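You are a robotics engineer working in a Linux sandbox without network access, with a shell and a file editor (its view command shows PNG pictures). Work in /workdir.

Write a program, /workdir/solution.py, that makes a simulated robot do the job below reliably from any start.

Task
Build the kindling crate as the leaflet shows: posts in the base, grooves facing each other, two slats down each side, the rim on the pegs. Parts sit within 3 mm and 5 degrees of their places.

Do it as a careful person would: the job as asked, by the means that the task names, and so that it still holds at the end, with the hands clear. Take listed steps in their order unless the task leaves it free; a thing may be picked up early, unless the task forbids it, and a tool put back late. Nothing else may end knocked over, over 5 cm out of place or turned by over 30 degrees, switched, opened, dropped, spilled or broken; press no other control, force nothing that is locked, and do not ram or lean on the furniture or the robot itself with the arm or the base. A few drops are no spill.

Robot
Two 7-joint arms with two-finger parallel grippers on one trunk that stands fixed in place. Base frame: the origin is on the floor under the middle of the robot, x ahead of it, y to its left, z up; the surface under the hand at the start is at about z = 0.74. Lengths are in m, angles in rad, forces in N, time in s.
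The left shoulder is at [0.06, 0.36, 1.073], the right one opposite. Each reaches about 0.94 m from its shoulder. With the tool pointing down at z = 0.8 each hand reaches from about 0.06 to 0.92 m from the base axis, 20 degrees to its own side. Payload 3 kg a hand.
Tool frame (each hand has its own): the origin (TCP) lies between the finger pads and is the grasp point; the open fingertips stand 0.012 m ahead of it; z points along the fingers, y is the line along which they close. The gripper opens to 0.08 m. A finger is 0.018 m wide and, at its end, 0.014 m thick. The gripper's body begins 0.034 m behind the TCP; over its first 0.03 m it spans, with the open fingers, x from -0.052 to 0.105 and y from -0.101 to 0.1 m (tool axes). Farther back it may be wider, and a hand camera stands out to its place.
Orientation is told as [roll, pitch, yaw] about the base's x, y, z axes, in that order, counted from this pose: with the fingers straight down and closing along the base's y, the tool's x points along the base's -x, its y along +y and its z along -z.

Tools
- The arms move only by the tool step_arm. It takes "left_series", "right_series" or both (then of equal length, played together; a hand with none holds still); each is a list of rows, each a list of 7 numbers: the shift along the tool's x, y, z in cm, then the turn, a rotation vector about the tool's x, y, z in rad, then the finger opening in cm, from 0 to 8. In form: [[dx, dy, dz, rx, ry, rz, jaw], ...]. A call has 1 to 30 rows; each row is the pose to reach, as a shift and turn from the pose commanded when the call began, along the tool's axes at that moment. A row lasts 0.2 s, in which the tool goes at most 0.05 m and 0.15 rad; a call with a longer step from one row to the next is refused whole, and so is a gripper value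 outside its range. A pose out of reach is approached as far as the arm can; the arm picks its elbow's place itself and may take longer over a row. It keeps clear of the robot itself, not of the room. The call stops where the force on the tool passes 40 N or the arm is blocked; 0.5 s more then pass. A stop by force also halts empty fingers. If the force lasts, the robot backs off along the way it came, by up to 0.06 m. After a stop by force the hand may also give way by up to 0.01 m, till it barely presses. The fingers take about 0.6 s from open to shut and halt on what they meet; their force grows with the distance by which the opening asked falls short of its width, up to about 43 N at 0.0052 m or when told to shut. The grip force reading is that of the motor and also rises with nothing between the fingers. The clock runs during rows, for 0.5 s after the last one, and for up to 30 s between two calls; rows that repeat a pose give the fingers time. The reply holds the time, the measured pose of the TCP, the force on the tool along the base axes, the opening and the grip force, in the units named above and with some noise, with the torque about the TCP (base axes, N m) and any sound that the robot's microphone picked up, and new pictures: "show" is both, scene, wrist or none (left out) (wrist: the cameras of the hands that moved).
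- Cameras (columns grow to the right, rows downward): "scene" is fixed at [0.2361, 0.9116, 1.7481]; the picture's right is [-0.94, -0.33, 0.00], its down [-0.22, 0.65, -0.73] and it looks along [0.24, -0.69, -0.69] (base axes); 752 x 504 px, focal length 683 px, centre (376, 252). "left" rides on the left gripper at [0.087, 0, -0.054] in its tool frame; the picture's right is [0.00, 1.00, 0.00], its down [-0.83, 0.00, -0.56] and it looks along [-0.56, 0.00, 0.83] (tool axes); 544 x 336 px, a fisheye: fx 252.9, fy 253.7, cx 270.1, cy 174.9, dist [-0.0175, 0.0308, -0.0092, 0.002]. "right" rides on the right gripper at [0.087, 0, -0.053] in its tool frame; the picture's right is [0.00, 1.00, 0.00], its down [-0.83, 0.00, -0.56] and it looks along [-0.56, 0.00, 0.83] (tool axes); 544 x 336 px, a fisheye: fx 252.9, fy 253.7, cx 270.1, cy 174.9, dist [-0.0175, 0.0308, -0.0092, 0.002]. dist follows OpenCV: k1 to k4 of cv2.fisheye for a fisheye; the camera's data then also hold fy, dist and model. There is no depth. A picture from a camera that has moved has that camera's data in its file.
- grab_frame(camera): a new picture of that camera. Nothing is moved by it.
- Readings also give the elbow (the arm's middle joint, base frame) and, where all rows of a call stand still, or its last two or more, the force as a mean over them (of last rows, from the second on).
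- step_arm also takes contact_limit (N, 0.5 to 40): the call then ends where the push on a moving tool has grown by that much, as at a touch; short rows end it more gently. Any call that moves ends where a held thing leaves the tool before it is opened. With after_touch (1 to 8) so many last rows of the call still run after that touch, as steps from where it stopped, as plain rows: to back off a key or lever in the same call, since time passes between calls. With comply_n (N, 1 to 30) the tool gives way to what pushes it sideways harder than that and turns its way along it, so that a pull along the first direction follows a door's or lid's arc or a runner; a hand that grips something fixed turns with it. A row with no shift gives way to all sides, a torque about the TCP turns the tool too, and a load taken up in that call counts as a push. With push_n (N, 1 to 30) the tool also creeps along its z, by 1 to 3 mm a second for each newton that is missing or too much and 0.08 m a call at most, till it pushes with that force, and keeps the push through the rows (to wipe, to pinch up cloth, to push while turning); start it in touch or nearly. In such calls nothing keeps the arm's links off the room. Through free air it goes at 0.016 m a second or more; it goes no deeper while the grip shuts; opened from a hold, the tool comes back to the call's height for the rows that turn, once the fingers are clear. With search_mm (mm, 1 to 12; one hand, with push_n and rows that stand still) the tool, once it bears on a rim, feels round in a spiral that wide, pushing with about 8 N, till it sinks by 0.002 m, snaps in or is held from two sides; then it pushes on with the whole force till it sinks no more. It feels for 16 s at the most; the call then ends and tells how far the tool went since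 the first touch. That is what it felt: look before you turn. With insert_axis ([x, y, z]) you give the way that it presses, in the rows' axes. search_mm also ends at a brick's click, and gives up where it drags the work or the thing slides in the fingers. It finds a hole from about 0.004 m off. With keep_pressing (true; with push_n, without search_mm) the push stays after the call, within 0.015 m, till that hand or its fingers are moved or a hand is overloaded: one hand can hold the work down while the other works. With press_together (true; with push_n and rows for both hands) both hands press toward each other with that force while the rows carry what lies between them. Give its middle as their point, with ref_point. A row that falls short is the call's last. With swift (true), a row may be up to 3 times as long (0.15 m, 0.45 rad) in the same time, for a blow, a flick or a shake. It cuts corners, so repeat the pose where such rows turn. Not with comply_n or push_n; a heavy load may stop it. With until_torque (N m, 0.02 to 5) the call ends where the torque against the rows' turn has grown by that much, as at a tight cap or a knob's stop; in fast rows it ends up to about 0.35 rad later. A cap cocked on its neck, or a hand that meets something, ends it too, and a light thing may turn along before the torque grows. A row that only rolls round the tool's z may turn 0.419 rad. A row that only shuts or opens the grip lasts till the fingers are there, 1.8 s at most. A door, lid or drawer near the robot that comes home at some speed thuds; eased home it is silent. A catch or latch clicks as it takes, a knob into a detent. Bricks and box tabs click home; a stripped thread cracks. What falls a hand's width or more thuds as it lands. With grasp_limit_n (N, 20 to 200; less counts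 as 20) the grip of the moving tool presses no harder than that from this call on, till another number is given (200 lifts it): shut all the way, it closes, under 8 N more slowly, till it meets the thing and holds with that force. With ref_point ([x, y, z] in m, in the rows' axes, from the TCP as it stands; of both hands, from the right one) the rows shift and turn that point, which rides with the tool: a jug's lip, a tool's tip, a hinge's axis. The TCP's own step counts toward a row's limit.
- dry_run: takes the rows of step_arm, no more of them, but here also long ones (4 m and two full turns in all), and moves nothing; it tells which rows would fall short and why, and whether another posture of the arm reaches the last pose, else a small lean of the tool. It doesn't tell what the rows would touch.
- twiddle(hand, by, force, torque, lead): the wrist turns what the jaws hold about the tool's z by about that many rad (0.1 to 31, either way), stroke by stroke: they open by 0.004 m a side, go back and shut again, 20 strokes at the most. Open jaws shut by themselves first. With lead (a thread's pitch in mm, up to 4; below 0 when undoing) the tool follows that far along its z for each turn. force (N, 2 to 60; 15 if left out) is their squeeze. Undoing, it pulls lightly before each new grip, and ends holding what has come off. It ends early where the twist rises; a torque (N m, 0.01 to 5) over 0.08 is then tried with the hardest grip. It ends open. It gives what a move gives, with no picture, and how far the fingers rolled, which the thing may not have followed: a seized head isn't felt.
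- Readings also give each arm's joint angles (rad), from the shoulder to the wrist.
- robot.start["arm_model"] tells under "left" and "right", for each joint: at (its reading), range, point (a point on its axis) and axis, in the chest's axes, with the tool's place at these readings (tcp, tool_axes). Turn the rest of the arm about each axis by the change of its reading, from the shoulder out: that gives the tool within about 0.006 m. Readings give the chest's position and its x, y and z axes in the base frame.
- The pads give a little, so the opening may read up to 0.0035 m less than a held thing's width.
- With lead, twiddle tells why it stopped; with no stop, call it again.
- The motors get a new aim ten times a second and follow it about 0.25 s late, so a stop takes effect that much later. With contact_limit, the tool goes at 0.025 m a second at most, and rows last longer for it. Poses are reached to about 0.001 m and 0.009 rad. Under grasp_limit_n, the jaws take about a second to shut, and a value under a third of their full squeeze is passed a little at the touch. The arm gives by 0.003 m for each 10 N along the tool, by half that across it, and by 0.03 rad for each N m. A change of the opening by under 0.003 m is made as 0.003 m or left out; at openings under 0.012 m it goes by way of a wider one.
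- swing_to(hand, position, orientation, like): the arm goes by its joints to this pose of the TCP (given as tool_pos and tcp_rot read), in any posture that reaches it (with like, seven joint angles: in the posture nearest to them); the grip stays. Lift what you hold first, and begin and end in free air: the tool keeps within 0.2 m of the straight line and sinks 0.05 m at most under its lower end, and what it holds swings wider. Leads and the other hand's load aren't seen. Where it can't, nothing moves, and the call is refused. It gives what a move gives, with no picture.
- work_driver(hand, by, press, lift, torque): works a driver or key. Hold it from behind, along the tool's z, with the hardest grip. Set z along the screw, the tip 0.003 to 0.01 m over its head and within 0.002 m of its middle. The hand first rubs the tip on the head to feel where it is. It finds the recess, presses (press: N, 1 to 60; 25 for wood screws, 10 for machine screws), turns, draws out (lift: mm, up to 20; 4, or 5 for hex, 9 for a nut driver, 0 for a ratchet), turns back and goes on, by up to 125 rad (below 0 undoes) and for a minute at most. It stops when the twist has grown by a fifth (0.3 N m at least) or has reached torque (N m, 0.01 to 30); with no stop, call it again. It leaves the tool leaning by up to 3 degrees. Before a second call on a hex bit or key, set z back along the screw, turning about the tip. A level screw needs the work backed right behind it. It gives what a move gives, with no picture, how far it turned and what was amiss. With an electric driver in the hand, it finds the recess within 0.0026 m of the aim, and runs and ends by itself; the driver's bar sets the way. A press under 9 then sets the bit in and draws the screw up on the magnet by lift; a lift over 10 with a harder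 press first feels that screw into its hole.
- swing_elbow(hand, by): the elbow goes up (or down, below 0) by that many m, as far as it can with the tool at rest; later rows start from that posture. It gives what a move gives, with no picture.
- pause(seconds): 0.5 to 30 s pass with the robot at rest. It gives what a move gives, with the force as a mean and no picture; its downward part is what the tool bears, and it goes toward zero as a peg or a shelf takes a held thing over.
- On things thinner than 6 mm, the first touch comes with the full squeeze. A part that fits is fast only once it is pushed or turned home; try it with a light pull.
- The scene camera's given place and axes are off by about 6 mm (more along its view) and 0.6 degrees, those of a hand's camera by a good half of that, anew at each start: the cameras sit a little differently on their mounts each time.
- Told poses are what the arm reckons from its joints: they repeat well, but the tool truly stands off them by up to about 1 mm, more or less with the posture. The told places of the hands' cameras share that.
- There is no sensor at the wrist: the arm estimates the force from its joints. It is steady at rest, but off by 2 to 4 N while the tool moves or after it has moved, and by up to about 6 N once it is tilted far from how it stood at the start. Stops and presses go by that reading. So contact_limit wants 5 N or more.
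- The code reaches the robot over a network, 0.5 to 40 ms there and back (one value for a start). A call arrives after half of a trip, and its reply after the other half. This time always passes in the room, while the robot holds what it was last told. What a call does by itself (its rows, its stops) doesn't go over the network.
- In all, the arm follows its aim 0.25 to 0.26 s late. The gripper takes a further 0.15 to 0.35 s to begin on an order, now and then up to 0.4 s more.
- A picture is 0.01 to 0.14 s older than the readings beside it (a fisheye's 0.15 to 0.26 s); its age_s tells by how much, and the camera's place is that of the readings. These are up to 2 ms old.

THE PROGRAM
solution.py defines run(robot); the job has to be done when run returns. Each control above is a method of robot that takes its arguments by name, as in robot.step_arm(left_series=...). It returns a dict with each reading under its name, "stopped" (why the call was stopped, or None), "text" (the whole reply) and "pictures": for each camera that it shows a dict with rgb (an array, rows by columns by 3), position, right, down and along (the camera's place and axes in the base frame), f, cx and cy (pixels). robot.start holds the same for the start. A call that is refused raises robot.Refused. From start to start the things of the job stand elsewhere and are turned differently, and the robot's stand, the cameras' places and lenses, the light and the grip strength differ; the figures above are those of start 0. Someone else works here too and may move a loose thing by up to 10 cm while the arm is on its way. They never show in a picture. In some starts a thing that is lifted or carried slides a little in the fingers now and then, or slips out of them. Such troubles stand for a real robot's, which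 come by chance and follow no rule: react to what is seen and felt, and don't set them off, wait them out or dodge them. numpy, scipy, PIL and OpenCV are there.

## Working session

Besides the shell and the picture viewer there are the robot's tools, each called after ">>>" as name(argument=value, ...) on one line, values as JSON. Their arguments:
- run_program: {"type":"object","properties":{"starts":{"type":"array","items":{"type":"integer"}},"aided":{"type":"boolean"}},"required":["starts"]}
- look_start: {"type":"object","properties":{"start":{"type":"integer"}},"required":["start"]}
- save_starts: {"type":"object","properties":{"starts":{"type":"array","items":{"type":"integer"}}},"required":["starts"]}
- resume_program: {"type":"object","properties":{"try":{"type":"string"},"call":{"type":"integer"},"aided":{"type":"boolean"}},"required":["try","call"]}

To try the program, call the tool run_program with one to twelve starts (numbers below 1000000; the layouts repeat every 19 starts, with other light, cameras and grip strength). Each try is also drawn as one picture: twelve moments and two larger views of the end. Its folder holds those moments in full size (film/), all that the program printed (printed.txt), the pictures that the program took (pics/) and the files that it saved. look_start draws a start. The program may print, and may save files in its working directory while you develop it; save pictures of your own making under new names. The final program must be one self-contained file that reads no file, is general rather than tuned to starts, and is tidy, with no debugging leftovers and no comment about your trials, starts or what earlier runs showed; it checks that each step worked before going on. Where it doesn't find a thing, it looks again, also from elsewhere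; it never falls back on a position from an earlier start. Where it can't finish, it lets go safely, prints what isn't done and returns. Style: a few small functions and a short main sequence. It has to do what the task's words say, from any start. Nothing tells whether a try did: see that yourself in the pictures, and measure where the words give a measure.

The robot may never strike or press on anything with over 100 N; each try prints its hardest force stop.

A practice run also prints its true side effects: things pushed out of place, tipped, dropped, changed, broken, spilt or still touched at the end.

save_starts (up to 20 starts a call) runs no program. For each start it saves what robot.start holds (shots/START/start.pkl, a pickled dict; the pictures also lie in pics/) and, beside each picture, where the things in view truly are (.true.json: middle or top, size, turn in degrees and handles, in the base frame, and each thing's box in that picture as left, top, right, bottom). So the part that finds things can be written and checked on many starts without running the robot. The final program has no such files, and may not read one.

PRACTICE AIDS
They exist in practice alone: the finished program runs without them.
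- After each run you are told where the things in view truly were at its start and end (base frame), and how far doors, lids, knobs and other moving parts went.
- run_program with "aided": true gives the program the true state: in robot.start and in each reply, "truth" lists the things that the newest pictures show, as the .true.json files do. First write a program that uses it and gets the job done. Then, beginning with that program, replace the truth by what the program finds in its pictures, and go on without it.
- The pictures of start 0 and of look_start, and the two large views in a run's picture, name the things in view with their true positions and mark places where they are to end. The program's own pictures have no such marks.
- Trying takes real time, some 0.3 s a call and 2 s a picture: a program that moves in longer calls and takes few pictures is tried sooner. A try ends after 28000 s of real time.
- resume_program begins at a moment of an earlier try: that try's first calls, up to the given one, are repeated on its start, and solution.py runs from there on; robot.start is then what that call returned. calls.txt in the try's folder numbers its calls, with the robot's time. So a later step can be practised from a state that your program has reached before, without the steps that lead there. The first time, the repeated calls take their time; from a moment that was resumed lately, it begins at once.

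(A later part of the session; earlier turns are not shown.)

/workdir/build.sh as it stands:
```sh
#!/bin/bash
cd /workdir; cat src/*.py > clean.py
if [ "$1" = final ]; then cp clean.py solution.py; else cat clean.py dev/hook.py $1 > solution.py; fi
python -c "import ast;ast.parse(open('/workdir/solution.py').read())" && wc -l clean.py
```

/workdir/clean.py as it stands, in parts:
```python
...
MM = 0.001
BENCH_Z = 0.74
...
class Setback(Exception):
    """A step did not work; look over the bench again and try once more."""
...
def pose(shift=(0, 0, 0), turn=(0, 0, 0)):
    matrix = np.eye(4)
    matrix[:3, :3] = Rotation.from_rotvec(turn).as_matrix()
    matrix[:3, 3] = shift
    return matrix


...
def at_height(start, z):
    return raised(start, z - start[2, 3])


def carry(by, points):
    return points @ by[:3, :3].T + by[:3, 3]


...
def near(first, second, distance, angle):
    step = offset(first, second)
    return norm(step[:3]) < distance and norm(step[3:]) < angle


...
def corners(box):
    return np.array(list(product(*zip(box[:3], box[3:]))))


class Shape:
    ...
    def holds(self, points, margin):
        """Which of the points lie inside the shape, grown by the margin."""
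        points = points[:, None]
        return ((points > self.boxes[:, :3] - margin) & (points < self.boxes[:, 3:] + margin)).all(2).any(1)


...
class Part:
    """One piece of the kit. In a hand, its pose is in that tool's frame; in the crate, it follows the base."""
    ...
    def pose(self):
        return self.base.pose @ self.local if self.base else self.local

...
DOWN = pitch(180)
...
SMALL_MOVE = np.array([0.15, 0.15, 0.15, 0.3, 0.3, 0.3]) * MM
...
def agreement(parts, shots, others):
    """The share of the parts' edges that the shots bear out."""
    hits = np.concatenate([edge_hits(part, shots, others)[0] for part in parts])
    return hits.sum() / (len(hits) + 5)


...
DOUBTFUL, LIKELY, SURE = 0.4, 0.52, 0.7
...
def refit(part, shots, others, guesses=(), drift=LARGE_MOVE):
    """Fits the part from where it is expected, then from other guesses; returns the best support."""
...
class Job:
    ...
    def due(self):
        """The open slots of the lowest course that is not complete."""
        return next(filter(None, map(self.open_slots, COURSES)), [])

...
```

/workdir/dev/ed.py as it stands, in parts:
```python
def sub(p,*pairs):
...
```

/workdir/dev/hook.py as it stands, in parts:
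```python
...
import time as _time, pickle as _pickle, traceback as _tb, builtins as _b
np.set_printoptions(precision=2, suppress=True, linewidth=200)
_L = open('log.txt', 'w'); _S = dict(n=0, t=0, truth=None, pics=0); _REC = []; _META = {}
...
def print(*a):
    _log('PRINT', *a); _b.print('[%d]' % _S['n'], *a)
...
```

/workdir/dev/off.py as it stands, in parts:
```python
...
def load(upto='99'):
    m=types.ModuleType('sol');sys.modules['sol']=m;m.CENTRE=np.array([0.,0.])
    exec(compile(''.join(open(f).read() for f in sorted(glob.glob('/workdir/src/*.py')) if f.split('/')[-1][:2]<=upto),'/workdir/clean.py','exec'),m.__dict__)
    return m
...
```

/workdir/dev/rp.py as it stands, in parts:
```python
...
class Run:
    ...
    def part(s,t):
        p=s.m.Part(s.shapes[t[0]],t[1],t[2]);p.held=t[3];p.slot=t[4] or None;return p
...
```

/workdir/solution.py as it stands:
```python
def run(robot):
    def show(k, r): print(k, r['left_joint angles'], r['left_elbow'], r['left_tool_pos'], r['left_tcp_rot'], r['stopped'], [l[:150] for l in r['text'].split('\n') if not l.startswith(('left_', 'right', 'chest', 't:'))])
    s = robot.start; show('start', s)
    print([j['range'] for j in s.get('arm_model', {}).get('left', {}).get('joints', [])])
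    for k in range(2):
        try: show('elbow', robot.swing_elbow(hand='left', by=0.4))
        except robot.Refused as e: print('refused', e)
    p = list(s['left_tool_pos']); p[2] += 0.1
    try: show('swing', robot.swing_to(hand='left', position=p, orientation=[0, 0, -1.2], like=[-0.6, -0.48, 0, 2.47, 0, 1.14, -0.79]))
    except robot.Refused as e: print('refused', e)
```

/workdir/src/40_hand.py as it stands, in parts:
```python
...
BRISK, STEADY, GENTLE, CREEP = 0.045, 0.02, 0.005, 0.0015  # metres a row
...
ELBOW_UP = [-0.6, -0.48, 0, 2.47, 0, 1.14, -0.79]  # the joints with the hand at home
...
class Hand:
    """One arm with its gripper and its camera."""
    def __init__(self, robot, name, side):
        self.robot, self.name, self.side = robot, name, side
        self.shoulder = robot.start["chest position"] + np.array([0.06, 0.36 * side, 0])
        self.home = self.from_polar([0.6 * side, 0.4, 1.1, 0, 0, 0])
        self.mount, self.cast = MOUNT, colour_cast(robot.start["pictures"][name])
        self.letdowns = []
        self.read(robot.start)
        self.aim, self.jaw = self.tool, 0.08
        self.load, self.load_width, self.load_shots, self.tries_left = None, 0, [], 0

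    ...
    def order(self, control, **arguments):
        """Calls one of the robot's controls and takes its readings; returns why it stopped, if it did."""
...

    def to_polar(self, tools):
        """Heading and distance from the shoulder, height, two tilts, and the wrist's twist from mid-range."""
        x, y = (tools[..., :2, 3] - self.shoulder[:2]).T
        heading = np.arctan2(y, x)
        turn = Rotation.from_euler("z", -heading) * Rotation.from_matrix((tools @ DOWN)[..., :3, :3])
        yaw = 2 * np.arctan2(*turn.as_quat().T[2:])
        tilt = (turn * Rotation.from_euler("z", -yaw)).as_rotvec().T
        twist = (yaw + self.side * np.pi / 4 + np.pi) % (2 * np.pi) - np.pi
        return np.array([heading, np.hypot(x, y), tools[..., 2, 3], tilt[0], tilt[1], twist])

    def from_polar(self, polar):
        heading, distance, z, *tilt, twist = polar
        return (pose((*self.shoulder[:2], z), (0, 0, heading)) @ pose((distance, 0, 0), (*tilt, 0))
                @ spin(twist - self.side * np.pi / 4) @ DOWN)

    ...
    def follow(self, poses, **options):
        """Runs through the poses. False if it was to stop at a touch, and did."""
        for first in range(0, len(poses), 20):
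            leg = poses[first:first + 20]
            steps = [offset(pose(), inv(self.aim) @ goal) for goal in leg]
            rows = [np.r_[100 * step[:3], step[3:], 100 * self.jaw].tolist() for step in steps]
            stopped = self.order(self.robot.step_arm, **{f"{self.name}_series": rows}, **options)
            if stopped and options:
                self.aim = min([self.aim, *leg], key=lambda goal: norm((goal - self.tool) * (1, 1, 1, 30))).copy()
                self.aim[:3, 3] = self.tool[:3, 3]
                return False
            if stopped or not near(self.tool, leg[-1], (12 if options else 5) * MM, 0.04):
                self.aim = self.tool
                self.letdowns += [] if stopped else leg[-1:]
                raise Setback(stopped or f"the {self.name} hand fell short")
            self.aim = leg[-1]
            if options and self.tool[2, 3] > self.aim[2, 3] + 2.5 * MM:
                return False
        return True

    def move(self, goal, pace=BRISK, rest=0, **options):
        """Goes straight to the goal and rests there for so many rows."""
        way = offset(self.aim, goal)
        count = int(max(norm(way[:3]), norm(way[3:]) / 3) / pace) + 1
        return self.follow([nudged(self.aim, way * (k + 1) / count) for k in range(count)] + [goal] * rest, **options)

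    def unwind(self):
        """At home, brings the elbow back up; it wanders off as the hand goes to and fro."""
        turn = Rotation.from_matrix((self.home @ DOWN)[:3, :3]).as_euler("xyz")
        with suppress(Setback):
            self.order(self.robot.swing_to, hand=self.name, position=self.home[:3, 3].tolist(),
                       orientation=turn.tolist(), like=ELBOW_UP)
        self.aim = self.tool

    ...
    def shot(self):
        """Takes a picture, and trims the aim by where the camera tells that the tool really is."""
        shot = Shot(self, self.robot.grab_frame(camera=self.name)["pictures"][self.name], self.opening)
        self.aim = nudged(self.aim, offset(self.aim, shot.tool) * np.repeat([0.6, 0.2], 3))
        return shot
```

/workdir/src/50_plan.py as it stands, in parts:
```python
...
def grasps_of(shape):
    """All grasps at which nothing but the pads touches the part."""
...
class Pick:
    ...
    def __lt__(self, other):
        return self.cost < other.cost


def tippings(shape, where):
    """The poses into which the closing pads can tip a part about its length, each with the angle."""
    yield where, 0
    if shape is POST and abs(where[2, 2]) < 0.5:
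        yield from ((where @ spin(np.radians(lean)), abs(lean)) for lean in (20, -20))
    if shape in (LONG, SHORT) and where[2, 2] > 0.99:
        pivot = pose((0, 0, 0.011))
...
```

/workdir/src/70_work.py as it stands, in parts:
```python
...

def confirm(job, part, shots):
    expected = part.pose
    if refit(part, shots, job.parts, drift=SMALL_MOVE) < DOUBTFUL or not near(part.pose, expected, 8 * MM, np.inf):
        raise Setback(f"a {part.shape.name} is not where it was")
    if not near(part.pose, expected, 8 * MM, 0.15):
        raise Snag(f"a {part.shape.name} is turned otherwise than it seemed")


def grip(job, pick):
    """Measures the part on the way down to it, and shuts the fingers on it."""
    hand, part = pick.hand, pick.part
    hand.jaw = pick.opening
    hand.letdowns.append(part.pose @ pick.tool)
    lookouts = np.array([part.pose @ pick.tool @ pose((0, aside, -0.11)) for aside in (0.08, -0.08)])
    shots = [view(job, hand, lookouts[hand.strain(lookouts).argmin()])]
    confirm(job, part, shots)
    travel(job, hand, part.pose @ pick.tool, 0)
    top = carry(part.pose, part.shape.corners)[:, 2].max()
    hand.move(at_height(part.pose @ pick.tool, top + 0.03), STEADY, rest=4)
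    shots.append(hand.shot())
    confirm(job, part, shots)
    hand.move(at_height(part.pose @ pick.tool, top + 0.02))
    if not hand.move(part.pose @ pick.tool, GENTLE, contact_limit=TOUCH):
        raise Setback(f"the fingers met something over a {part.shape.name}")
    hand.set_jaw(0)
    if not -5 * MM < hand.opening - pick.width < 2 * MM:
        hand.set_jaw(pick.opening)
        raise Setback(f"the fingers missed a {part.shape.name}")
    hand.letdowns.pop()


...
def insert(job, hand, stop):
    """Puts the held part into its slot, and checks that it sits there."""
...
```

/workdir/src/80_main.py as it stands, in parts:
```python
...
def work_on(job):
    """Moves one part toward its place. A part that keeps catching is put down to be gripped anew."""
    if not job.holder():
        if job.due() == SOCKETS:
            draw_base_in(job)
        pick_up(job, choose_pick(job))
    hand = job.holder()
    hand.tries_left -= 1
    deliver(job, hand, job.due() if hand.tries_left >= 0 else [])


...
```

```bash
cd /workdir && python - <<'E'
import sys; sys.path.insert(0,'dev')
from ed import sub
sub('src/40_hand.py',
"        self.letdowns = []\n","        self.letdowns, self.cramped = [], False\n",
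('            if stopped or not near','            if options and self.tool'),'''            if stopped:
                self.aim = self.tool
                raise Setback(stopped)
            if not near(self.tool, leg[-1], (12 if options else 5) * MM, 0.04):
                self.fall_short(leg[-1])
            self.aim, self.cramped = leg[-1], False
''',
"    def move(self, goal",'''    def fall_short(self, goal):
        """Notes a pose that was not reached; if the arm is stuck in free air, swings it clear."""
        if self.cramped and self.tool[2, 3] > BENCH_Z + 0.13:
            self.unwind()
        self.aim, self.cramped = self.tool, True
        self.letdowns.append(goal)
        raise Setback(f"the {self.name} hand fell short")

    def move(self, goal''',
('        """At home, brings the elbow','        self.aim = self.tool\n\n    def set_jaw'),'''        """Swings the arm up into its usual posture; the elbow wanders off as the hand goes to and fro."""
        heading, distance = self.to_polar(self.tool)[:2]
        goal = self.from_polar([heading, np.clip(distance, 0.4, 0.6), self.home[2, 3], 0, 0, 0])
        turn = Rotation.from_matrix((goal @ DOWN)[:3, :3]).as_euler("xyz")
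        with suppress(Setback):
            self.order(self.robot.swing_to, hand=self.name, position=goal[:3, 3].tolist(),
                       orientation=turn.tolist(), like=ELBOW_UP)
''',
"    def to_polar",'''    def barely_holds(self):
        """Whether the load has slid down to the last few millimetres of the pads."""
        pads = corners(np.array([-0.007, 0.003 - self.opening / 2, 0, 0.007, self.opening / 2 - 0.003, 0.008]))
        return not self.load.shape.holds(carry(inv(self.load.pose), pads), 0).any()

    def to_polar''')
sub('src/50_plan.py',"        return self.cost < other.cost\n",'''        return self.cost < other.cost

    def approach(self, height):
        """The tool's pose, so high over the part's top, on its way down along the faces to be gripped."""
        where = self.part.pose
        tool, across = where @ self.tool, (where @ inv(self.gripped))[:3, 1]
        up = (0, 0, 1) - across[2] * across
        return pose(up / up[2] * (carry(where, self.part.shape.corners)[:, 2].max() + height - tool[2, 3])) @ tool
''')
sub('src/70_work.py',
('    top = carry(part.pose','    shots.append(hand.shot())'),'    hand.move(pick.approach(0.03), STEADY, rest=4)\n',
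'hand.move(at_height(part.pose @ pick.tool, top + 0.02))','hand.move(pick.approach(0.02))',
('def confirm','        raise Setback(f"a {part.shape.name} is not where'),'''def confirm(job, part, shots):
    """Measures a part that stands free, and makes sure that the newest shot still shows it there."""
    expected = part.pose
    share = min(refit(part, shots, job.parts, drift=SMALL_MOVE), agreement([part], shots[-1:], job.parts))
    if share < DOUBTFUL or not near(part.pose, expected, 8 * MM, np.inf):
''')
sub('src/80_main.py','job.due() if hand.tries_left >= 0 else []','[] if hand.tries_left < 0 or hand.barely_holds() else job.due()',
"A part that keeps catching is put down to be gripped anew.","One that keeps catching or is barely held is put down to be gripped anew.")
E
./build.sh; cd dev; export OMP_NUM_THREADS=1; python - <<'E'
from rp import *
m=load()
class Hh: pass
for s in (m.POST,m.LONG,m.SHORT,m.RIM):
    g=m.grasps_of(s);n=0
    for t,w in zip(g.tools,g.widths):
        h=Hh();h.opening=w-.0005;h.load=m.Part(s,np.linalg.inv(t))
        if m.Hand.barely_holds(h): n+=1;last=(t[:3,3],w)
    print(s.name,len(g.costs),n,n and last)
E
(timeout 560 python mock.py 0 2 > /tmp/e1.txt 2>&1 & timeout 560 python ev.py 'shove(2)' 9 > /tmp/e2.txt 2>&1; wait); grep -hv -e Warn -e before /tmp/e1.txt /tmp/e2.txt
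```

```text
1625 clean.py
post 140 0 0
long slat 242 0 0
short slat 271 0 0
rim 96 0 0
[428] The crate is built.
calls 428 pics 122 real 66 cpu 66 seated 13
== start 0  score 13
[134] Trying again: a post is turned otherwise than it seemed.
[434] The crate is built.
calls 434 pics 122 real 62 cpu 61 seated 13
== start 2  score 13
[78] Trying again: a post is turned otherwise than it seemed.
[87] EVENT shove [0.1 0.  0. ]
[93] Trying again: the crate is not where it was.
[279] MOCK load hits post [0.71 0.15 0.88]
[476] The crate is built.
calls 476 pics 135 real 75 cpu 74 seated 13
== start 9 _shove2 score 12
```

```bash
cd /workdir && dev/L mock9_shove2 262 292
```

```text
[263] refit#96 long slat [78] sup 0.88 [-0.1 0. 0.1 0.1 0.3 -2.2]
[266] refit#97 long slat [78, 79] sup 0.91 [ 0.2 0.1 -0.1 -0.2 0. -0.4]
[269] gripped w 0.012 F 0
[271] INSERT long slat [ 0. -65. 31.] left polar [-0.31 0.7 0.8 0.34 0.09 -0.53]
[274] crate#99 [81] hits 0.78/353 [ 0.4 -0.1 0.5 -0.4 0.6 -1.3] [0.1 0. 5.4] [-0.1 0.1 10.2] [-0.1 -0.2 0.5] [0. 0. 0.]
[277] crate#101 [81, 82] hits 0.81/657 [-0.2 0. -0.1 0.2 0.7 0.2] [0.1 0.1 5.4] [-0.1 0.3 5.5] [-0. -0.1 0.4] [-0. -0. 0.]
[279] PRINT MOCK load hits post [0.71 0.15 0.88]
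[289] crate#103 [84, 85] hits 0.86/662 [-0.1 0. -0.3 -0.7 -1.1 0.7] [-0.2 0.3 2.7] [-0.2 -0.1 6.9] [-0.1 0. 1.6] [ 0.2 -0.3 -2.8]
[289] adopt#104 True 0.82 [-0.2 0.2 -1. -0.3 3.5 -2.8]
[289] PICK short slat (0.5839 -0.1971 0.7620 | 0.0 0.0 94.1) left cost 6.9 grasp (0.0160 -0.0000 0.0180 | 0.0 -0.0 180.0) [0, 0, 0]
[291] refit#105 short slat [86] sup 0.86 [-0.1 0.2 0.1 0.1 -0.1 -1.9]
```

```bash
cd /workdir && sed -i '/^PATIENCE = 10$/d' dev/hook.py && sed -i 's/^np.set_printoptions/import warnings; warnings.filterwarnings("ignore", "Gimbal")\nnp.set_printoptions/' dev/hook.py && ./build.sh
```

```text
1625 clean.py
```

>>> run_program(starts=[57,58,59,60,61,62,63,64,65,66,67,68])

```text
start 57: the program ran to its end; ended at 851 s after 444 calls; force stops 0; side effects: none; picture: runs/023_start57/film.png
truly, at the start (base frame, m): crate base middle [0.518, -0.1, 0.749], turned 4.0 degrees; grooved post middle [0.578, 0.062, 0.803], turned 63.0 degrees; grooved post middle [0.508, 0.271, 0.803], turned -61.0 degrees; grooved post middle [0.507, 0.102, 0.803], turned -118.0 degrees; grooved post middle [0.393, 0.377, 0.803], turned 55.0 degrees; long slat middle [0.374, -0.399, 0.762], turned 70.0 degrees; long slat middle [0.766, -0.315, 0.762], turned -147.0 degrees; long slat middle [0.74, -0.006, 0.762], turned 91.0 degrees; long slat middle [0.594, -0.304, 0.762], turned -98.0 degrees; short slat middle [0.413, -0.243, 0.762], turned -21.0 degrees; short slat middle [0.776, -0.193, 0.762], turned 84.0 degrees; short slat middle [0.486, -0.324, 0.762], turned -146.0 degrees; short slat middle [0.618, -0.476, 0.762], turned -54.0 degrees; crate rim middle [0.699, 0.269, 0.748], turned -143.0 degrees; leaflet middle [0.97, -0.076, 0.873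], turned -90.0 degrees
truly, at the end (base frame, m): crate base middle [0.517, -0.099, 0.749], turned 4.0 degrees; grooved post middle [0.612, -0.027, 0.805], turned -176.0 degrees; grooved post middle [0.421, -0.171, 0.805], turned 4.0 degrees; grooved post middle [0.412, -0.042, 0.805], turned -86.0 degrees; grooved post middle [0.621, -0.157, 0.805], turned 94.0 degrees; long slat middle [0.521, -0.164, 0.78], turned 4.0 degrees; long slat middle [0.512, -0.034, 0.78], turned -176.0 degrees; long slat middle [0.522, -0.164, 0.824], turned 4.0 degrees; long slat middle [0.513, -0.034, 0.824], turned -176.0 degrees; short slat middle [0.416, -0.107, 0.824], turned -86.0 degrees; short slat middle [0.616, -0.091, 0.824], turned 94.0 degrees; short slat middle [0.417, -0.106, 0.78], turned -86.0 degrees; short slat middle [0.616, -0.091, 0.78], turned -86.0 degrees; crate rim middle [0.516, -0.099, 0.855], turned -176.0 degrees
[444] The crate is built.
calls 444 pics 122 real 1495 cpu 44 seated 13

start 58: the program ran to its end; ended at 895 s after 458 calls; force stops 0; side effects: none; picture: runs/023_start58/film.png
truly, at the start (base frame, m): crate base middle [0.409, -0.023, 0.749], turned -1.0 degrees; grooved post middle [0.617, 0.056, 0.803], turned 146.0 degrees; grooved post middle [0.384, 0.139, 0.803], turned 143.0 degrees; grooved post middle [0.402, 0.368, 0.803], turned 82.0 degrees; grooved post middle [0.524, 0.306, 0.803], turned 46.0 degrees; long slat middle [0.461, -0.314, 0.762], turned 93.0 degrees; long slat middle [0.753, -0.184, 0.762], turned 170.0 degrees; long slat middle [0.626, -0.264, 0.762], turned -94.0 degrees; long slat middle [0.533, -0.333, 0.762], turned 89.0 degrees; short slat middle [0.757, -0.274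, 0.762], turned 61.0 degrees; short slat middle [0.764, -0.136, 0.762], turned 3.0 degrees; short slat middle [0.629, -0.026, 0.762], turned -156.0 degrees; short slat middle [0.757, -0.417, 0.762], turned 4.0 degrees; crate rim middle [0.723, 0.235, 0.748], turned 174.0 degrees
truly, at the end (base frame, m): crate base middle [0.408, -0.022, 0.749], turned -1.0 degrees; grooved post middle [0.509, 0.042, 0.805], turned 179.0 degrees; grooved post middle [0.308, 0.045, 0.805], turned -91.0 degrees; grooved post middle [0.507, -0.088, 0.805], turned 89.0 degrees; grooved post middle [0.307, -0.086, 0.805], turned 0.0 degrees; long slat middle [0.408, 0.043, 0.78], turned -1.0 degrees; long slat middle [0.407, -0.087, 0.824], turned -1.0 degrees; long slat middle [0.408, 0.043, 0.824], turned 179.0 degrees; long slat middle [0.406, -0.087, 0.78], turned -1.0 degrees; short slat middle [0.508, -0.022, 0.78], turned 89.0 degrees; short slat middle [0.308, -0.02, 0.824], turned 89.0 degrees; short slat middle [0.308, -0.02, 0.78], turned -91.0 degrees; short slat middle [0.508, -0.022, 0.824], turned 89.0 degrees; crate rim middle [0.408, -0.022, 0.855], turned 0.0 degrees
[242] Trying again: a short slat slid in the fingers.
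[458] The crate is built.
calls 458 pics 123 real 1576 cpu 41 seated 13

start 59: the program ran to its end; ended at 1083 s after 551 calls; force stops 0; side effects: none; picture: runs/023_start59/film.png
truly, at the start (base frame, m): crate base middle [0.616, 0.086, 0.749], turned -93.0 degrees; grooved post middle [0.581, 0.287, 0.803], turned 4.0 degrees; grooved post middle [0.413, 0.156, 0.803], turned 146.0 degrees; grooved post middle [0.465, 0.327, 0.803], turned 134.0 degrees; grooved post middle [0.518, 0.418, 0.803], turned -116.0 degrees; long slat middle [0.511, -0.179, 0.762], turned -91.0 degrees; long slat middle [0.407, -0.04, 0.762], turned -62.0 degrees; long slat middle [0.605, -0.202, 0.762], turned -77.0 degrees; long slat middle [0.801, 0.078, 0.762], turned 50.0 degrees; short slat middle [0.707, -0.23, 0.762], turned 66.0 degrees; short slat middle [0.824, -0.046, 0.762], turned -161.0 degrees; short slat middle [0.81, -0.141, 0.762], turned -136.0 degrees; short slat middle [0.691, -0.404, 0.762], turned 22.0 degrees; crate rim middle [0.764, 0.395, 0.748], turned -54.0 degrees
truly, at the end (base frame, m): crate base middle [0.614, 0.087, 0.749], turned -93.0 degrees; grooved post middle [0.554, 0.19, 0.805], turned -93.0 degrees; grooved post middle [0.684, 0.184, 0.805], turned 177.0 degrees; grooved post middle [0.674, -0.017, 0.805], turned 87.0 degrees; grooved post middle [0.544, -0.01, 0.805], turned -3.0 degrees; long slat middle [0.549, 0.09, 0.78], turned -93.0 degrees; long slat middle [0.679, 0.083, 0.78], turned -93.0 degrees; long slat middle [0.549, 0.089, 0.824], turned -93.0 degrees; long slat middle [0.679, 0.083, 0.824], turned 87.0 degrees; short slat middle [0.608, -0.013, 0.78], turned 177.0 degrees; short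 slat middle [0.619, 0.188, 0.824], turned 177.0 degrees; short slat middle [0.608, -0.013, 0.824], turned -3.0 degrees; short slat middle [0.619, 0.187, 0.78], turned -3.0 degrees; crate rim middle [0.614, 0.087, 0.855], turned -93.0 degrees
[53] Trying again: stopped in row 5 (left hand): the held thing left the tool; the commanded pose is now the measured one.
[126] Found a post that had fallen.
[551] The crate is built.
calls 551 pics 155 real 1728 cpu 64 seated 13

start 60: the program ran to its end; ended at 946 s after 479 calls; force stops 0; side effects: none; picture: runs/023_start60/film.png
truly, at the start (base frame, m): crate base middle [0.65, -0.059, 0.749], turned 148.0 degrees; grooved post middle [0.455, 0.101, 0.803], turned 75.0 degrees; grooved post middle [0.401, -0.068, 0.803], turned 85.0 degrees; grooved post middle [0.434, 0.368, 0.803], turned 81.0 degrees; grooved post middle [0.358, 0.223, 0.803], turned 93.0 degrees; long slat middle [0.323, -0.159, 0.762], turned -91.0 degrees; long slat middle [0.537, -0.358, 0.762], turned -111.0 degrees; long slat middle [0.459, -0.2, 0.762], turned 88.0 degrees; long slat middle [0.611, -0.42, 0.762], turned 93.0 degrees; short slat middle [0.918, -0.307, 0.762], turned 17.0 degrees; short slat middle [0.687, -0.285, 0.762], turned -94.0 degrees; short slat middle [0.785, -0.297, 0.762], turned -6.0 degrees; short slat middle [0.843, -0.411, 0.762], turned -71.0 degrees; crate rim middle [0.672, 0.248, 0.748], turned -88.0 degrees
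truly, at the end (base frame, m): crate base middle [0.649, -0.06, 0.749], turned 148.0 degrees; grooved post middle [0.599, 0.049, 0.805], turned -122.0 degrees; grooved post middle [0.699, -0.168, 0.805], turned 58.0 degrees; grooved post middle [0.53, -0.061, 0.805], turned -32.0 degrees; grooved post middle [0.768, -0.058, 0.805], turned 147.0 degrees; long slat middle [0.614, -0.115, 0.78], turned 148.0 degrees; long slat middle [0.683, -0.005, 0.824], turned 148.0 degrees; long slat middle [0.614, -0.114, 0.824], turned -32.0 degrees; long slat middle [0.683, -0.004, 0.78], turned -32.0 degrees; short slat middle [0.565, -0.006, 0.824], turned -122.0 degrees; short slat middle [0.565, -0.006, 0.78], turned -122.0 degrees; short slat middle [0.734, -0.112, 0.78], turned 58.0 degrees; short slat middle [0.733, -0.114, 0.824], turned 58.0 degrees; crate rim middle [0.65, -0.06, 0.855], turned 148.0 degrees
[392] Trying again: a short slat slid in the fingers.
[479] The crate is built.
calls 479 pics 129 real 1674 cpu 49 seated 13

start 61: the program ran to its end; ended at 922 s after 474 calls; force stops 0; side effects: none; picture: runs/023_start61/film.png
truly, at the start (base frame, m): crate base middle [0.708, 0.112, 0.749], turned 7.0 degrees; grooved post middle [0.535, -0.023, 0.803], turned -125.0 degrees; grooved post middle [0.499, 0.167, 0.803], turned -102.0 degrees; grooved post middle [0.489, 0.284, 0.803], turned 115.0 degrees; grooved post middle [0.623, 0.298, 0.803], turned 46.0 degrees; long slat middle [0.745, -0.09, 0.762], turned -165.0 degrees; long slat middle [0.606, -0.287, 0.762], turned -85.0 degrees; long slat middle [0.698, -0.147, 0.762], turned -1.0 degrees; long slat middle [0.712, -0.298, 0.762], turned -77.0 degrees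; short slat middle [0.892, -0.251, 0.762], turned -179.0 degrees; short slat middle [0.554, -0.256, 0.762], turned -92.0 degrees; short slat middle [0.444, -0.224, 0.762], turned -123.0 degrees; short slat middle [0.804, -0.469, 0.762], turned -86.0 degrees; crate rim middle [0.827, 0.41, 0.748], turned -75.0 degrees
truly, at the end (base frame, m): crate base middle [0.708, 0.112, 0.749], turned 7.0 degrees; grooved post middle [0.616, 0.035, 0.805], turned 7.0 degrees; grooved post middle [0.6, 0.164, 0.805], turned -83.0 degrees; grooved post middle [0.815, 0.059, 0.805], turned 97.0 degrees; grooved post middle [0.799, 0.189, 0.805], turned -173.0 degrees; long slat middle [0.699, 0.176, 0.78], turned 7.0 degrees; long slat middle [0.699, 0.176, 0.824], turned 7.0 degrees; long slat middle [0.715, 0.047, 0.824], turned -173.0 degrees; long slat middle [0.715, 0.047, 0.78], turned 7.0 degrees; short slat middle [0.807, 0.125, 0.824], turned 97.0 degrees; short slat middle [0.608, 0.099, 0.824], turned -83.0 degrees; short slat middle [0.807, 0.123, 0.78], turned -83.0 degrees; short slat middle [0.609, 0.099, 0.78], turned -83.0 degrees; crate rim middle [0.707, 0.112, 0.855], turned -173.0 degrees
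[389] Trying again: a short slat slid in the fingers.
[474] The crate is built.
calls 474 pics 129 real 1615 cpu 51 seated 13

start 62: the program ran to its end; ended at 1026 s after 521 calls; force stops 0; side effects: none; picture: runs/023_start62/film.png
truly, at the start (base frame, m): crate base middle [0.57, 0.05, 0.749], turned -90.0 degrees; grooved post middle [0.697, 0.075, 0.803], turned -75.0 degrees; grooved post middle [0.765, 0.072, 0.803], turned -150.0 degrees; grooved post middle [0.43, 0.41, 0.803], turned -129.0 degrees; grooved post middle [0.359, 0.313, 0.803], turned -167.0 degrees; long slat middle [0.462, -0.293, 0.762], turned 61.0 degrees; long slat middle [0.626, -0.238, 0.762], turned -89.0 degrees; long slat middle [0.577, -0.223, 0.762], turned -77.0 degrees; long slat middle [0.382, 0.046, 0.762], turned 152.0 degrees; short slat middle [0.759, -0.285, 0.762], turned 121.0 degrees; short slat middle [0.728, -0.188, 0.762], turned -8.0 degrees; short slat middle [0.731, -0.004, 0.762], turned -171.0 degrees; short slat middle [0.659, -0.326, 0.762], turned -90.0 degrees; crate rim middle [0.645, 0.446, 0.748], turned -138.0 degrees; leaflet middle [0.969, 0.05, 0.873], turned -90.0 degrees
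truly, at the end (base frame, m): crate base middle [0.571, 0.05, 0.749], turned -90.0 degrees; grooved post middle [0.506, -0.051, 0.805], turned 0.0 degrees; grooved post middle [0.636, -0.05, 0.805], turned 90.0 degrees; grooved post middle [0.635, 0.15, 0.805], turned -179.0 degrees; grooved post middle [0.506, 0.15, 0.805], turned -90.0 degrees; long slat middle [0.636, 0.049, 0.78], turned 90.0 degrees; long slat middle [0.636, 0.049, 0.824], turned -90.0 degrees; long slat middle [0.506, 0.049, 0.824], turned -90.0 degrees; long slat middle [0.506, 0.049, 0.78], turned -90.0 degrees; short slat middle [0.57, -0.05, 0.78], turned -180.0 degrees; short slat middle [0.57, -0.05, 0.824], turned 0.0 degrees; short slat middle [0.57, 0.15, 0.78], turned -180.0 degrees; short slat middle [0.571, 0.15, 0.824], turned -180.0 degrees; crate rim middle [0.571, 0.049, 0.855], turned 90.0 degrees
[57] Trying again: a post slid in the fingers.
[271] Trying again: a short slat slid in the fingers.
[284] Trying again: a short slat slid in the fingers.
[330] Trying again: a short slat slid in the fingers.
[343] Trying again: a short slat slid in the fingers.
[521] The crate is built.
calls 521 pics 142 real 1857 cpu 48 seated 13

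start 63: the program ran to its end; ended at 990 s after 500 calls; force stops 0; side effects: none; picture: runs/023_start63/film.png
truly, at the start (base frame, m): crate base middle [0.561, -0.05, 0.749], turned -90.0 degrees; grooved post middle [0.502, 0.294, 0.803], turned 26.0 degrees; grooved post middle [0.387, 0.115, 0.803], turned 165.0 degrees; grooved post middle [0.349, 0.389, 0.803], turned -62.0 degrees; grooved post middle [0.431, 0.285, 0.803], turned -74.0 degrees; long slat middle [0.496, -0.322, 0.762], turned -68.0 degrees; long slat middle [0.406, -0.317, 0.762], turned -76.0 degrees; long slat middle [0.378, -0.096, 0.762], turned 101.0 degrees; long slat middle [0.588, -0.468, 0.762], turned -71.0 degrees; short slat middle [0.767, -0.072, 0.762], turned 1.0 degrees; short slat middle [0.723, -0.03, 0.762], turned 4.0 degrees; short slat middle [0.659, -0.273, 0.762], turned -80.0 degrees; short slat middle [0.818, -0.333, 0.762], turned -163.0 degrees; crate rim middle [0.681, 0.305, 0.748], turned -119.0 degrees
truly, at the end (base frame, m): crate base middle [0.561, -0.049, 0.749], turned -90.0 degrees; grooved post middle [0.496, -0.15, 0.805], turned 0.0 degrees; grooved post middle [0.625, 0.05, 0.805], turned -180.0 degrees; grooved post middle [0.626, -0.15, 0.805], turned 90.0 degrees; grooved post middle [0.496, 0.05, 0.805], turned -91.0 degrees; long slat middle [0.625, -0.05, 0.78], turned -90.0 degrees; long slat middle [0.626, -0.05, 0.824], turned 90.0 degrees; long slat middle [0.496, -0.051, 0.78], turned 90.0 degrees; long slat middle [0.496, -0.051, 0.824], turned -90.0 degrees; short slat middle [0.56, 0.05, 0.824], turned -179.0 degrees; short slat middle [0.561, -0.15, 0.824], turned 0.0 degrees; short slat middle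 [0.56, -0.149, 0.78], turned 0.0 degrees; short slat middle [0.56, 0.05, 0.78], turned -180.0 degrees; crate rim middle [0.561, -0.049, 0.855], turned 90.0 degrees
[247] Trying again: a short slat slid in the fingers.
[415] Trying again: a short slat slid in the fingers.
[448] Trying again: a rim is not where it was.
[500] The crate is built.
calls 500 pics 137 real 1671 cpu 44 seated 13

start 64: the program ran to its end; ended at 1280 s after 634 calls; force stops 0; side effects: none; picture: runs/023_start64/film.png
truly, at the start (base frame, m): crate base middle [0.701, 0.067, 0.749], turned -173.0 degrees; grooved post middle [0.486, 0.119, 0.803], turned 65.0 degrees; grooved post middle [0.507, 0.425, 0.803], turned 160.0 degrees; grooved post middle [0.562, 0.293, 0.803], turned 69.0 degrees; grooved post middle [0.417, 0.471, 0.803], turned 177.0 degrees; long slat middle [0.671, -0.096, 0.762], turned -28.0 degrees; long slat middle [0.405, -0.161, 0.762], turned -3.0 degrees; long slat middle [0.595, -0.273, 0.762], turned 32.0 degrees; long slat middle [0.518, -0.438, 0.762], turned 35.0 degrees; short slat middle [0.676, -0.186, 0.762], turned -6.0 degrees; short slat middle [0.785, -0.451, 0.762], turned 122.0 degrees; short slat middle [0.826, -0.18, 0.762], turned 22.0 degrees; short slat middle [0.749, -0.323, 0.762], turned 14.0 degrees; crate rim middle [0.731, 0.307, 0.748], turned 0.0 degrees
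truly, at the end (base frame, m): crate base middle [0.658, 0.069, 0.749], turned -173.0 degrees; grooved post middle [0.551, 0.121, 0.805], turned -83.0 degrees; grooved post middle [0.749, 0.145, 0.805], turned -174.0 degrees; grooved post middle [0.766, 0.016, 0.805], turned 97.0 degrees; grooved post middle [0.567, -0.009, 0.805], turned 7.0 degrees; long slat middle [0.649, 0.134, 0.824], turned -173.0 degrees; long slat middle [0.649, 0.133, 0.78], turned 7.0 degrees; long slat middle [0.665, 0.003, 0.824], turned -173.0 degrees; long slat middle [0.665, 0.003, 0.78], turned -173.0 degrees; short slat middle [0.559, 0.055, 0.824], turned -82.0 degrees; short slat middle [0.559, 0.056, 0.78], turned 97.0 degrees; short slat middle [0.758, 0.08, 0.824], turned 97.0 degrees; short slat middle [0.757, 0.08, 0.78], turned -83.0 degrees; crate rim middle [0.658, 0.068, 0.855], turned 7.0 degrees
[97] Trying again: stopped in row 1 (left hand): the held thing left the tool; the commanded pose is now the measured one.
[160] Found a post that had fallen.
[348] Trying again: a long slat slid in the fingers.
[448] Trying again: a short slat slid in the fingers.
[634] The crate is built.
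calls 634 pics 172 real 1975 cpu 93 seated 13

start 65: the program ran to its end; ended at 1998 s after 823 calls; force stops 0; side effects: none; picture: runs/023_start65/film.png
truly, at the start (base frame, m): crate base middle [0.73, 0.106, 0.749], turned 178.0 degrees; grooved post middle [0.428, 0.488, 0.803], turned 116.0 degrees; grooved post middle [0.531, 0.265, 0.803], turned 165.0 degrees; grooved post middle [0.619, 0.253, 0.803], turned 125.0 degrees; grooved post middle [0.452, 0.28, 0.803], turned -117.0 degrees; long slat middle [0.59, -0.157, 0.762], turned 89.0 degrees; long slat middle [0.55, -0.197, 0.762], turned -83.0 degrees; long slat middle [0.689, -0.092, 0.762], turned -98.0 degrees; long slat middle [0.828, -0.229, 0.762], turned -174.0 degrees; short slat middle [0.468, 0.008, 0.762], turned 180.0 degrees; short slat middle [0.774, -0.073, 0.762], turned 87.0 degrees; short slat middle [0.913, 0.144, 0.762], turned -99.0 degrees; short slat middle [0.864, -0.167, 0.762], turned 11.0 degrees; crate rim middle [0.799, 0.382, 0.748], turned 65.0 degrees
truly, at the end (base frame, m): crate base middle [0.689, 0.104, 0.749], turned 179.0 degrees; grooved post middle [0.788, 0.037, 0.805], turned 89.0 degrees; grooved post middle [0.587, 0.041, 0.805], turned -1.0 degrees; grooved post middle [0.791, 0.167, 0.805], turned 179.0 degrees; grooved post middle [0.591, 0.172, 0.805], turned -92.0 degrees; long slat middle [0.691, 0.17, 0.78], turned 179.0 degrees; long slat middle [0.689, 0.039, 0.824], turned -1.0 degrees; long slat middle [0.688, 0.039, 0.78], turned -1.0 degrees; long slat middle [0.69, 0.169, 0.824], turned 179.0 degrees; short slat middle [0.589, 0.106, 0.78], turned 89.0 degrees; short slat middle [0.789, 0.101,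 0.78], turned -91.0 degrees; short slat middle [0.913, 0.144, 0.762], turned -99.0 degrees; short slat middle [0.589, 0.106, 0.824], turned 89.0 degrees; crate rim middle [0.799, 0.382, 0.748], turned 65.0 degrees
[220] Trying again: a short slat slid in the fingers.
[319] Trying again: a short slat slid in the fingers.
[396] Trying again: a short slat slid in the fingers.
[410] Trying again: a short slat slid in the fingers.
[467] Trying again: no part that is needed can be gripped.
[488] Trying again: no part that is needed can be gripped.
[516] Trying again: no part that is needed can be gripped.
[542] Trying again: no part that is needed can be gripped.
[567] Trying again: no part that is needed can be gripped.
[602] Trying again: no part that is needed can be gripped.
[632] Trying again: no part that is needed can be gripped.
[653] Trying again: no part that is needed can be gripped.
[681] Trying again: no part that is needed can be gripped.
[706] Trying again: no part that is needed can be gripped.
[729] Trying again: no part that is needed can be gripped.
[765] Trying again: no part that is needed can be gripped.
[794] Trying again: no part that is needed can be gripped.
[821] Trying again: no part that is needed can be gripped.
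[823] Not done; still to be built in: short slat, rim.
calls 823 pics 231 real 2730 cpu 274 seated 11

start 66: the program ran to its end; ended at 2190 s after 894 calls; force stops 0; side effects: none; picture: runs/023_start66/film.png
truly, at the start (base frame, m): crate base middle [0.561, 0.122, 0.749], turned -93.0 degrees; grooved post middle [0.497, 0.479, 0.803], turned -96.0 degrees; grooved post middle [0.784, 0.181, 0.803], turned 65.0 degrees; grooved post middle [0.526, 0.365, 0.803], turned -82.0 degrees; grooved post middle [0.742, 0.113, 0.803], turned -89.0 degrees; long slat middle [0.476, -0.21, 0.762], turned -88.0 degrees; long slat middle [0.529, -0.231, 0.762], turned -99.0 degrees; long slat middle [0.308, -0.031, 0.762], turned 73.0 degrees; long slat middle [0.657, -0.145, 0.762], turned -111.0 degrees; short slat middle [0.747, -0.141, 0.762], turned -103.0 degrees; short slat middle [0.636, -0.435, 0.762], turned -28.0 degrees; short slat middle [0.802, 0.009, 0.762], turned 96.0 degrees; short slat middle [0.584, -0.197, 0.762], turned 94.0 degrees; crate rim middle [0.731, 0.468, 0.748], turned -65.0 degrees
truly, at the end (base frame, m): crate base middle [0.561, 0.122, 0.749], turned -93.0 degrees; grooved post middle [0.631, 0.218, 0.805], turned 176.0 degrees; grooved post middle [0.62, 0.018, 0.805], turned 88.0 degrees; grooved post middle [0.49, 0.026, 0.805], turned -3.0 degrees; grooved post middle [0.501, 0.225, 0.805], turned -93.0 degrees; long slat middle [0.496, 0.125, 0.824], turned -93.0 degrees; long slat middle [0.626, 0.118, 0.824], turned -93.0 degrees; long slat middle [0.495, 0.125, 0.78], turned 87.0 degrees; long slat middle [0.626, 0.117, 0.78], turned -93.0 degrees; short slat middle [0.554, 0.022,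 0.824], turned -3.0 degrees; short slat middle [0.555, 0.022, 0.78], turned -3.0 degrees; short slat middle [0.781, -0.021, 0.746], turned 98.0 degrees; short slat middle [0.565, 0.222, 0.78], turned -3.0 degrees; crate rim middle [0.731, 0.468, 0.748], turned -65.0 degrees
[86] Trying again: stopped in row 4 (left hand): the held thing left the tool; the commanded pose is now the measured one.
[148] Found a short slat that had fallen.
[160] Found a post that had fallen.
[239] Trying again: stopped in row 9 (left hand): the held thing left the tool; the commanded pose is now the measured one.
[287] Found a post that had fallen.
[539] Trying again: no part that is needed can be gripped.
[559] Trying again: no part that is needed can be gripped.
[578] Trying again: no part that is needed can be gripped.
[604] Trying again: no part that is needed can be gripped.
[627] Trying again: no part that is needed can be gripped.
[649] Trying again: no part that is needed can be gripped.
[681] Trying again: no part that is needed can be gripped.
[710] Trying again: no part that is needed can be gripped.
[733] Trying again: no part that is needed can be gripped.
[768] Trying again: no part that is needed can be gripped.
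[800] Trying again: no part that is needed can be gripped.
[826] Trying again: no part that is needed can be gripped.
[864] Trying again: no part that is needed can be gripped.
[891] Trying again: no part that is needed can be gripped.
[894] Not done; still to be built in: short slat, rim.
calls 894 pics 256 real 2777 cpu 305 seated 11

start 67: the program ran to its end; ended at 1152 s after 579 calls; force stops 0; side effects: none; picture: runs/023_start67/film.png
truly, at the start (base frame, m): crate base middle [0.609, 0.091, 0.749], turned -90.0 degrees; grooved post middle [0.599, 0.3, 0.803], turned -31.0 degrees; grooved post middle [0.589, 0.515, 0.803], turned -141.0 degrees; grooved post middle [0.801, 0.229, 0.803], turned -179.0 degrees; grooved post middle [0.443, 0.184, 0.803], turned 114.0 degrees; long slat middle [0.385, -0.057, 0.762], turned -32.0 degrees; long slat middle [0.809, -0.327, 0.762], turned -159.0 degrees; long slat middle [0.493, -0.226, 0.762], turned 139.0 degrees; long slat middle [0.812, 0.089, 0.762], turned -93.0 degrees; short slat middle [0.721, -0.09, 0.762], turned 1.0 degrees; short slat middle [0.761, 0.127, 0.762], turned 86.0 degrees; short slat middle [0.534, -0.097, 0.762], turned 12.0 degrees; short slat middle [0.685, -0.14, 0.762], turned 177.0 degrees; crate rim middle [0.788, 0.463, 0.748], turned 70.0 degrees
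truly, at the end (base frame, m): crate base middle [0.608, 0.091, 0.749], turned -90.0 degrees; grooved post middle [0.673, 0.191, 0.805], turned 179.0 degrees; grooved post middle [0.543, 0.192, 0.805], turned -90.0 degrees; grooved post middle [0.542, -0.009, 0.805], turned 0.0 degrees; grooved post middle [0.673, -0.009, 0.805], turned 90.0 degrees; long slat middle [0.543, 0.091, 0.78], turned -90.0 degrees; long slat middle [0.542, 0.091, 0.824], turned -90.0 degrees; long slat middle [0.673, 0.09, 0.78], turned 90.0 degrees; long slat middle [0.673, 0.09, 0.824], turned 90.0 degrees; short slat middle [0.607, -0.008, 0.78], turned -1.0 degrees; short slat middle [0.607, 0.192, 0.78], turned 180.0 degrees; short slat middle [0.607, 0.192, 0.824], turned 180.0 degrees; short slat middle [0.607, -0.009, 0.824], turned 180.0 degrees; crate rim middle [0.608, 0.091, 0.855], turned -90.0 degrees
[140] Trying again: stopped in row 6 (left hand): the held thing left the tool; the commanded pose is now the measured one.
[236] Trying again: a long slat slid in the fingers.
[250] Trying again: a long slat slid in the fingers.
[289] Trying again: a short slat slid in the fingers.
[446] Trying again: a short slat slid in the fingers.
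[519] Trying again: stopped in row 1 (left hand): the held thing left the tool; the commanded pose is now the measured one.
[579] The crate is built.
calls 579 pics 162 real 1960 cpu 59 seated 13

start 68: the program ran to its end; ended at 900 s after 463 calls; force stops 0; side effects: none; picture: runs/023_start68/film.png
truly, at the start (base frame, m): crate base middle [0.583, -0.041, 0.749], turned -90.0 degrees; grooved post middle [0.552, 0.134, 0.803], turned -7.0 degrees; grooved post middle [0.452, 0.011, 0.803], turned -85.0 degrees; grooved post middle [0.426, 0.107, 0.803], turned 180.0 degrees; grooved post middle [0.518, 0.233, 0.803], turned 167.0 degrees; long slat middle [0.611, -0.329, 0.762], turned -69.0 degrees; long slat middle [0.764, -0.487, 0.762], turned 95.0 degrees; long slat middle [0.468, -0.325, 0.762], turned -30.0 degrees; long slat middle [0.729, 0.017, 0.762], turned 113.0 degrees; short slat middle [0.831, -0.227, 0.762], turned 122.0 degrees; short slat middle [0.825, -0.097, 0.762], turned -89.0 degrees; short slat middle [0.908, -0.384, 0.762], turned -56.0 degrees; short slat middle [0.734, -0.273, 0.762], turned -111.0 degrees; crate rim middle [0.752, 0.277, 0.748], turned 90.0 degrees
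truly, at the end (base frame, m): crate base middle [0.584, -0.042, 0.749], turned -90.0 degrees; grooved post middle [0.519, 0.058, 0.805], turned -90.0 degrees; grooved post middle [0.649, 0.059, 0.805], turned 180.0 degrees; grooved post middle [0.519, -0.142, 0.805], turned 0.0 degrees; grooved post middle [0.649, -0.142, 0.805], turned 90.0 degrees; long slat middle [0.519, -0.042, 0.78], turned -90.0 degrees; long slat middle [0.518, -0.042, 0.824], turned 90.0 degrees; long slat middle [0.649, -0.042, 0.78], turned -90.0 degrees; long slat middle [0.649, -0.043, 0.824], turned 90.0 degrees; short slat middle [0.583, 0.059, 0.78], turned -180.0 degrees; short slat middle [0.584, -0.142, 0.824], turned 0.0 degrees; short slat middle [0.583, 0.058, 0.824], turned 1.0 degrees; short slat middle [0.583, -0.142, 0.78], turned 0.0 degrees; crate rim middle [0.584, -0.042, 0.855], turned 90.0 degrees
[365] Trying again: a short slat slid in the fingers.
[463] The crate is built.
calls 463 pics 126 real 1622 cpu 35 seated 13
```

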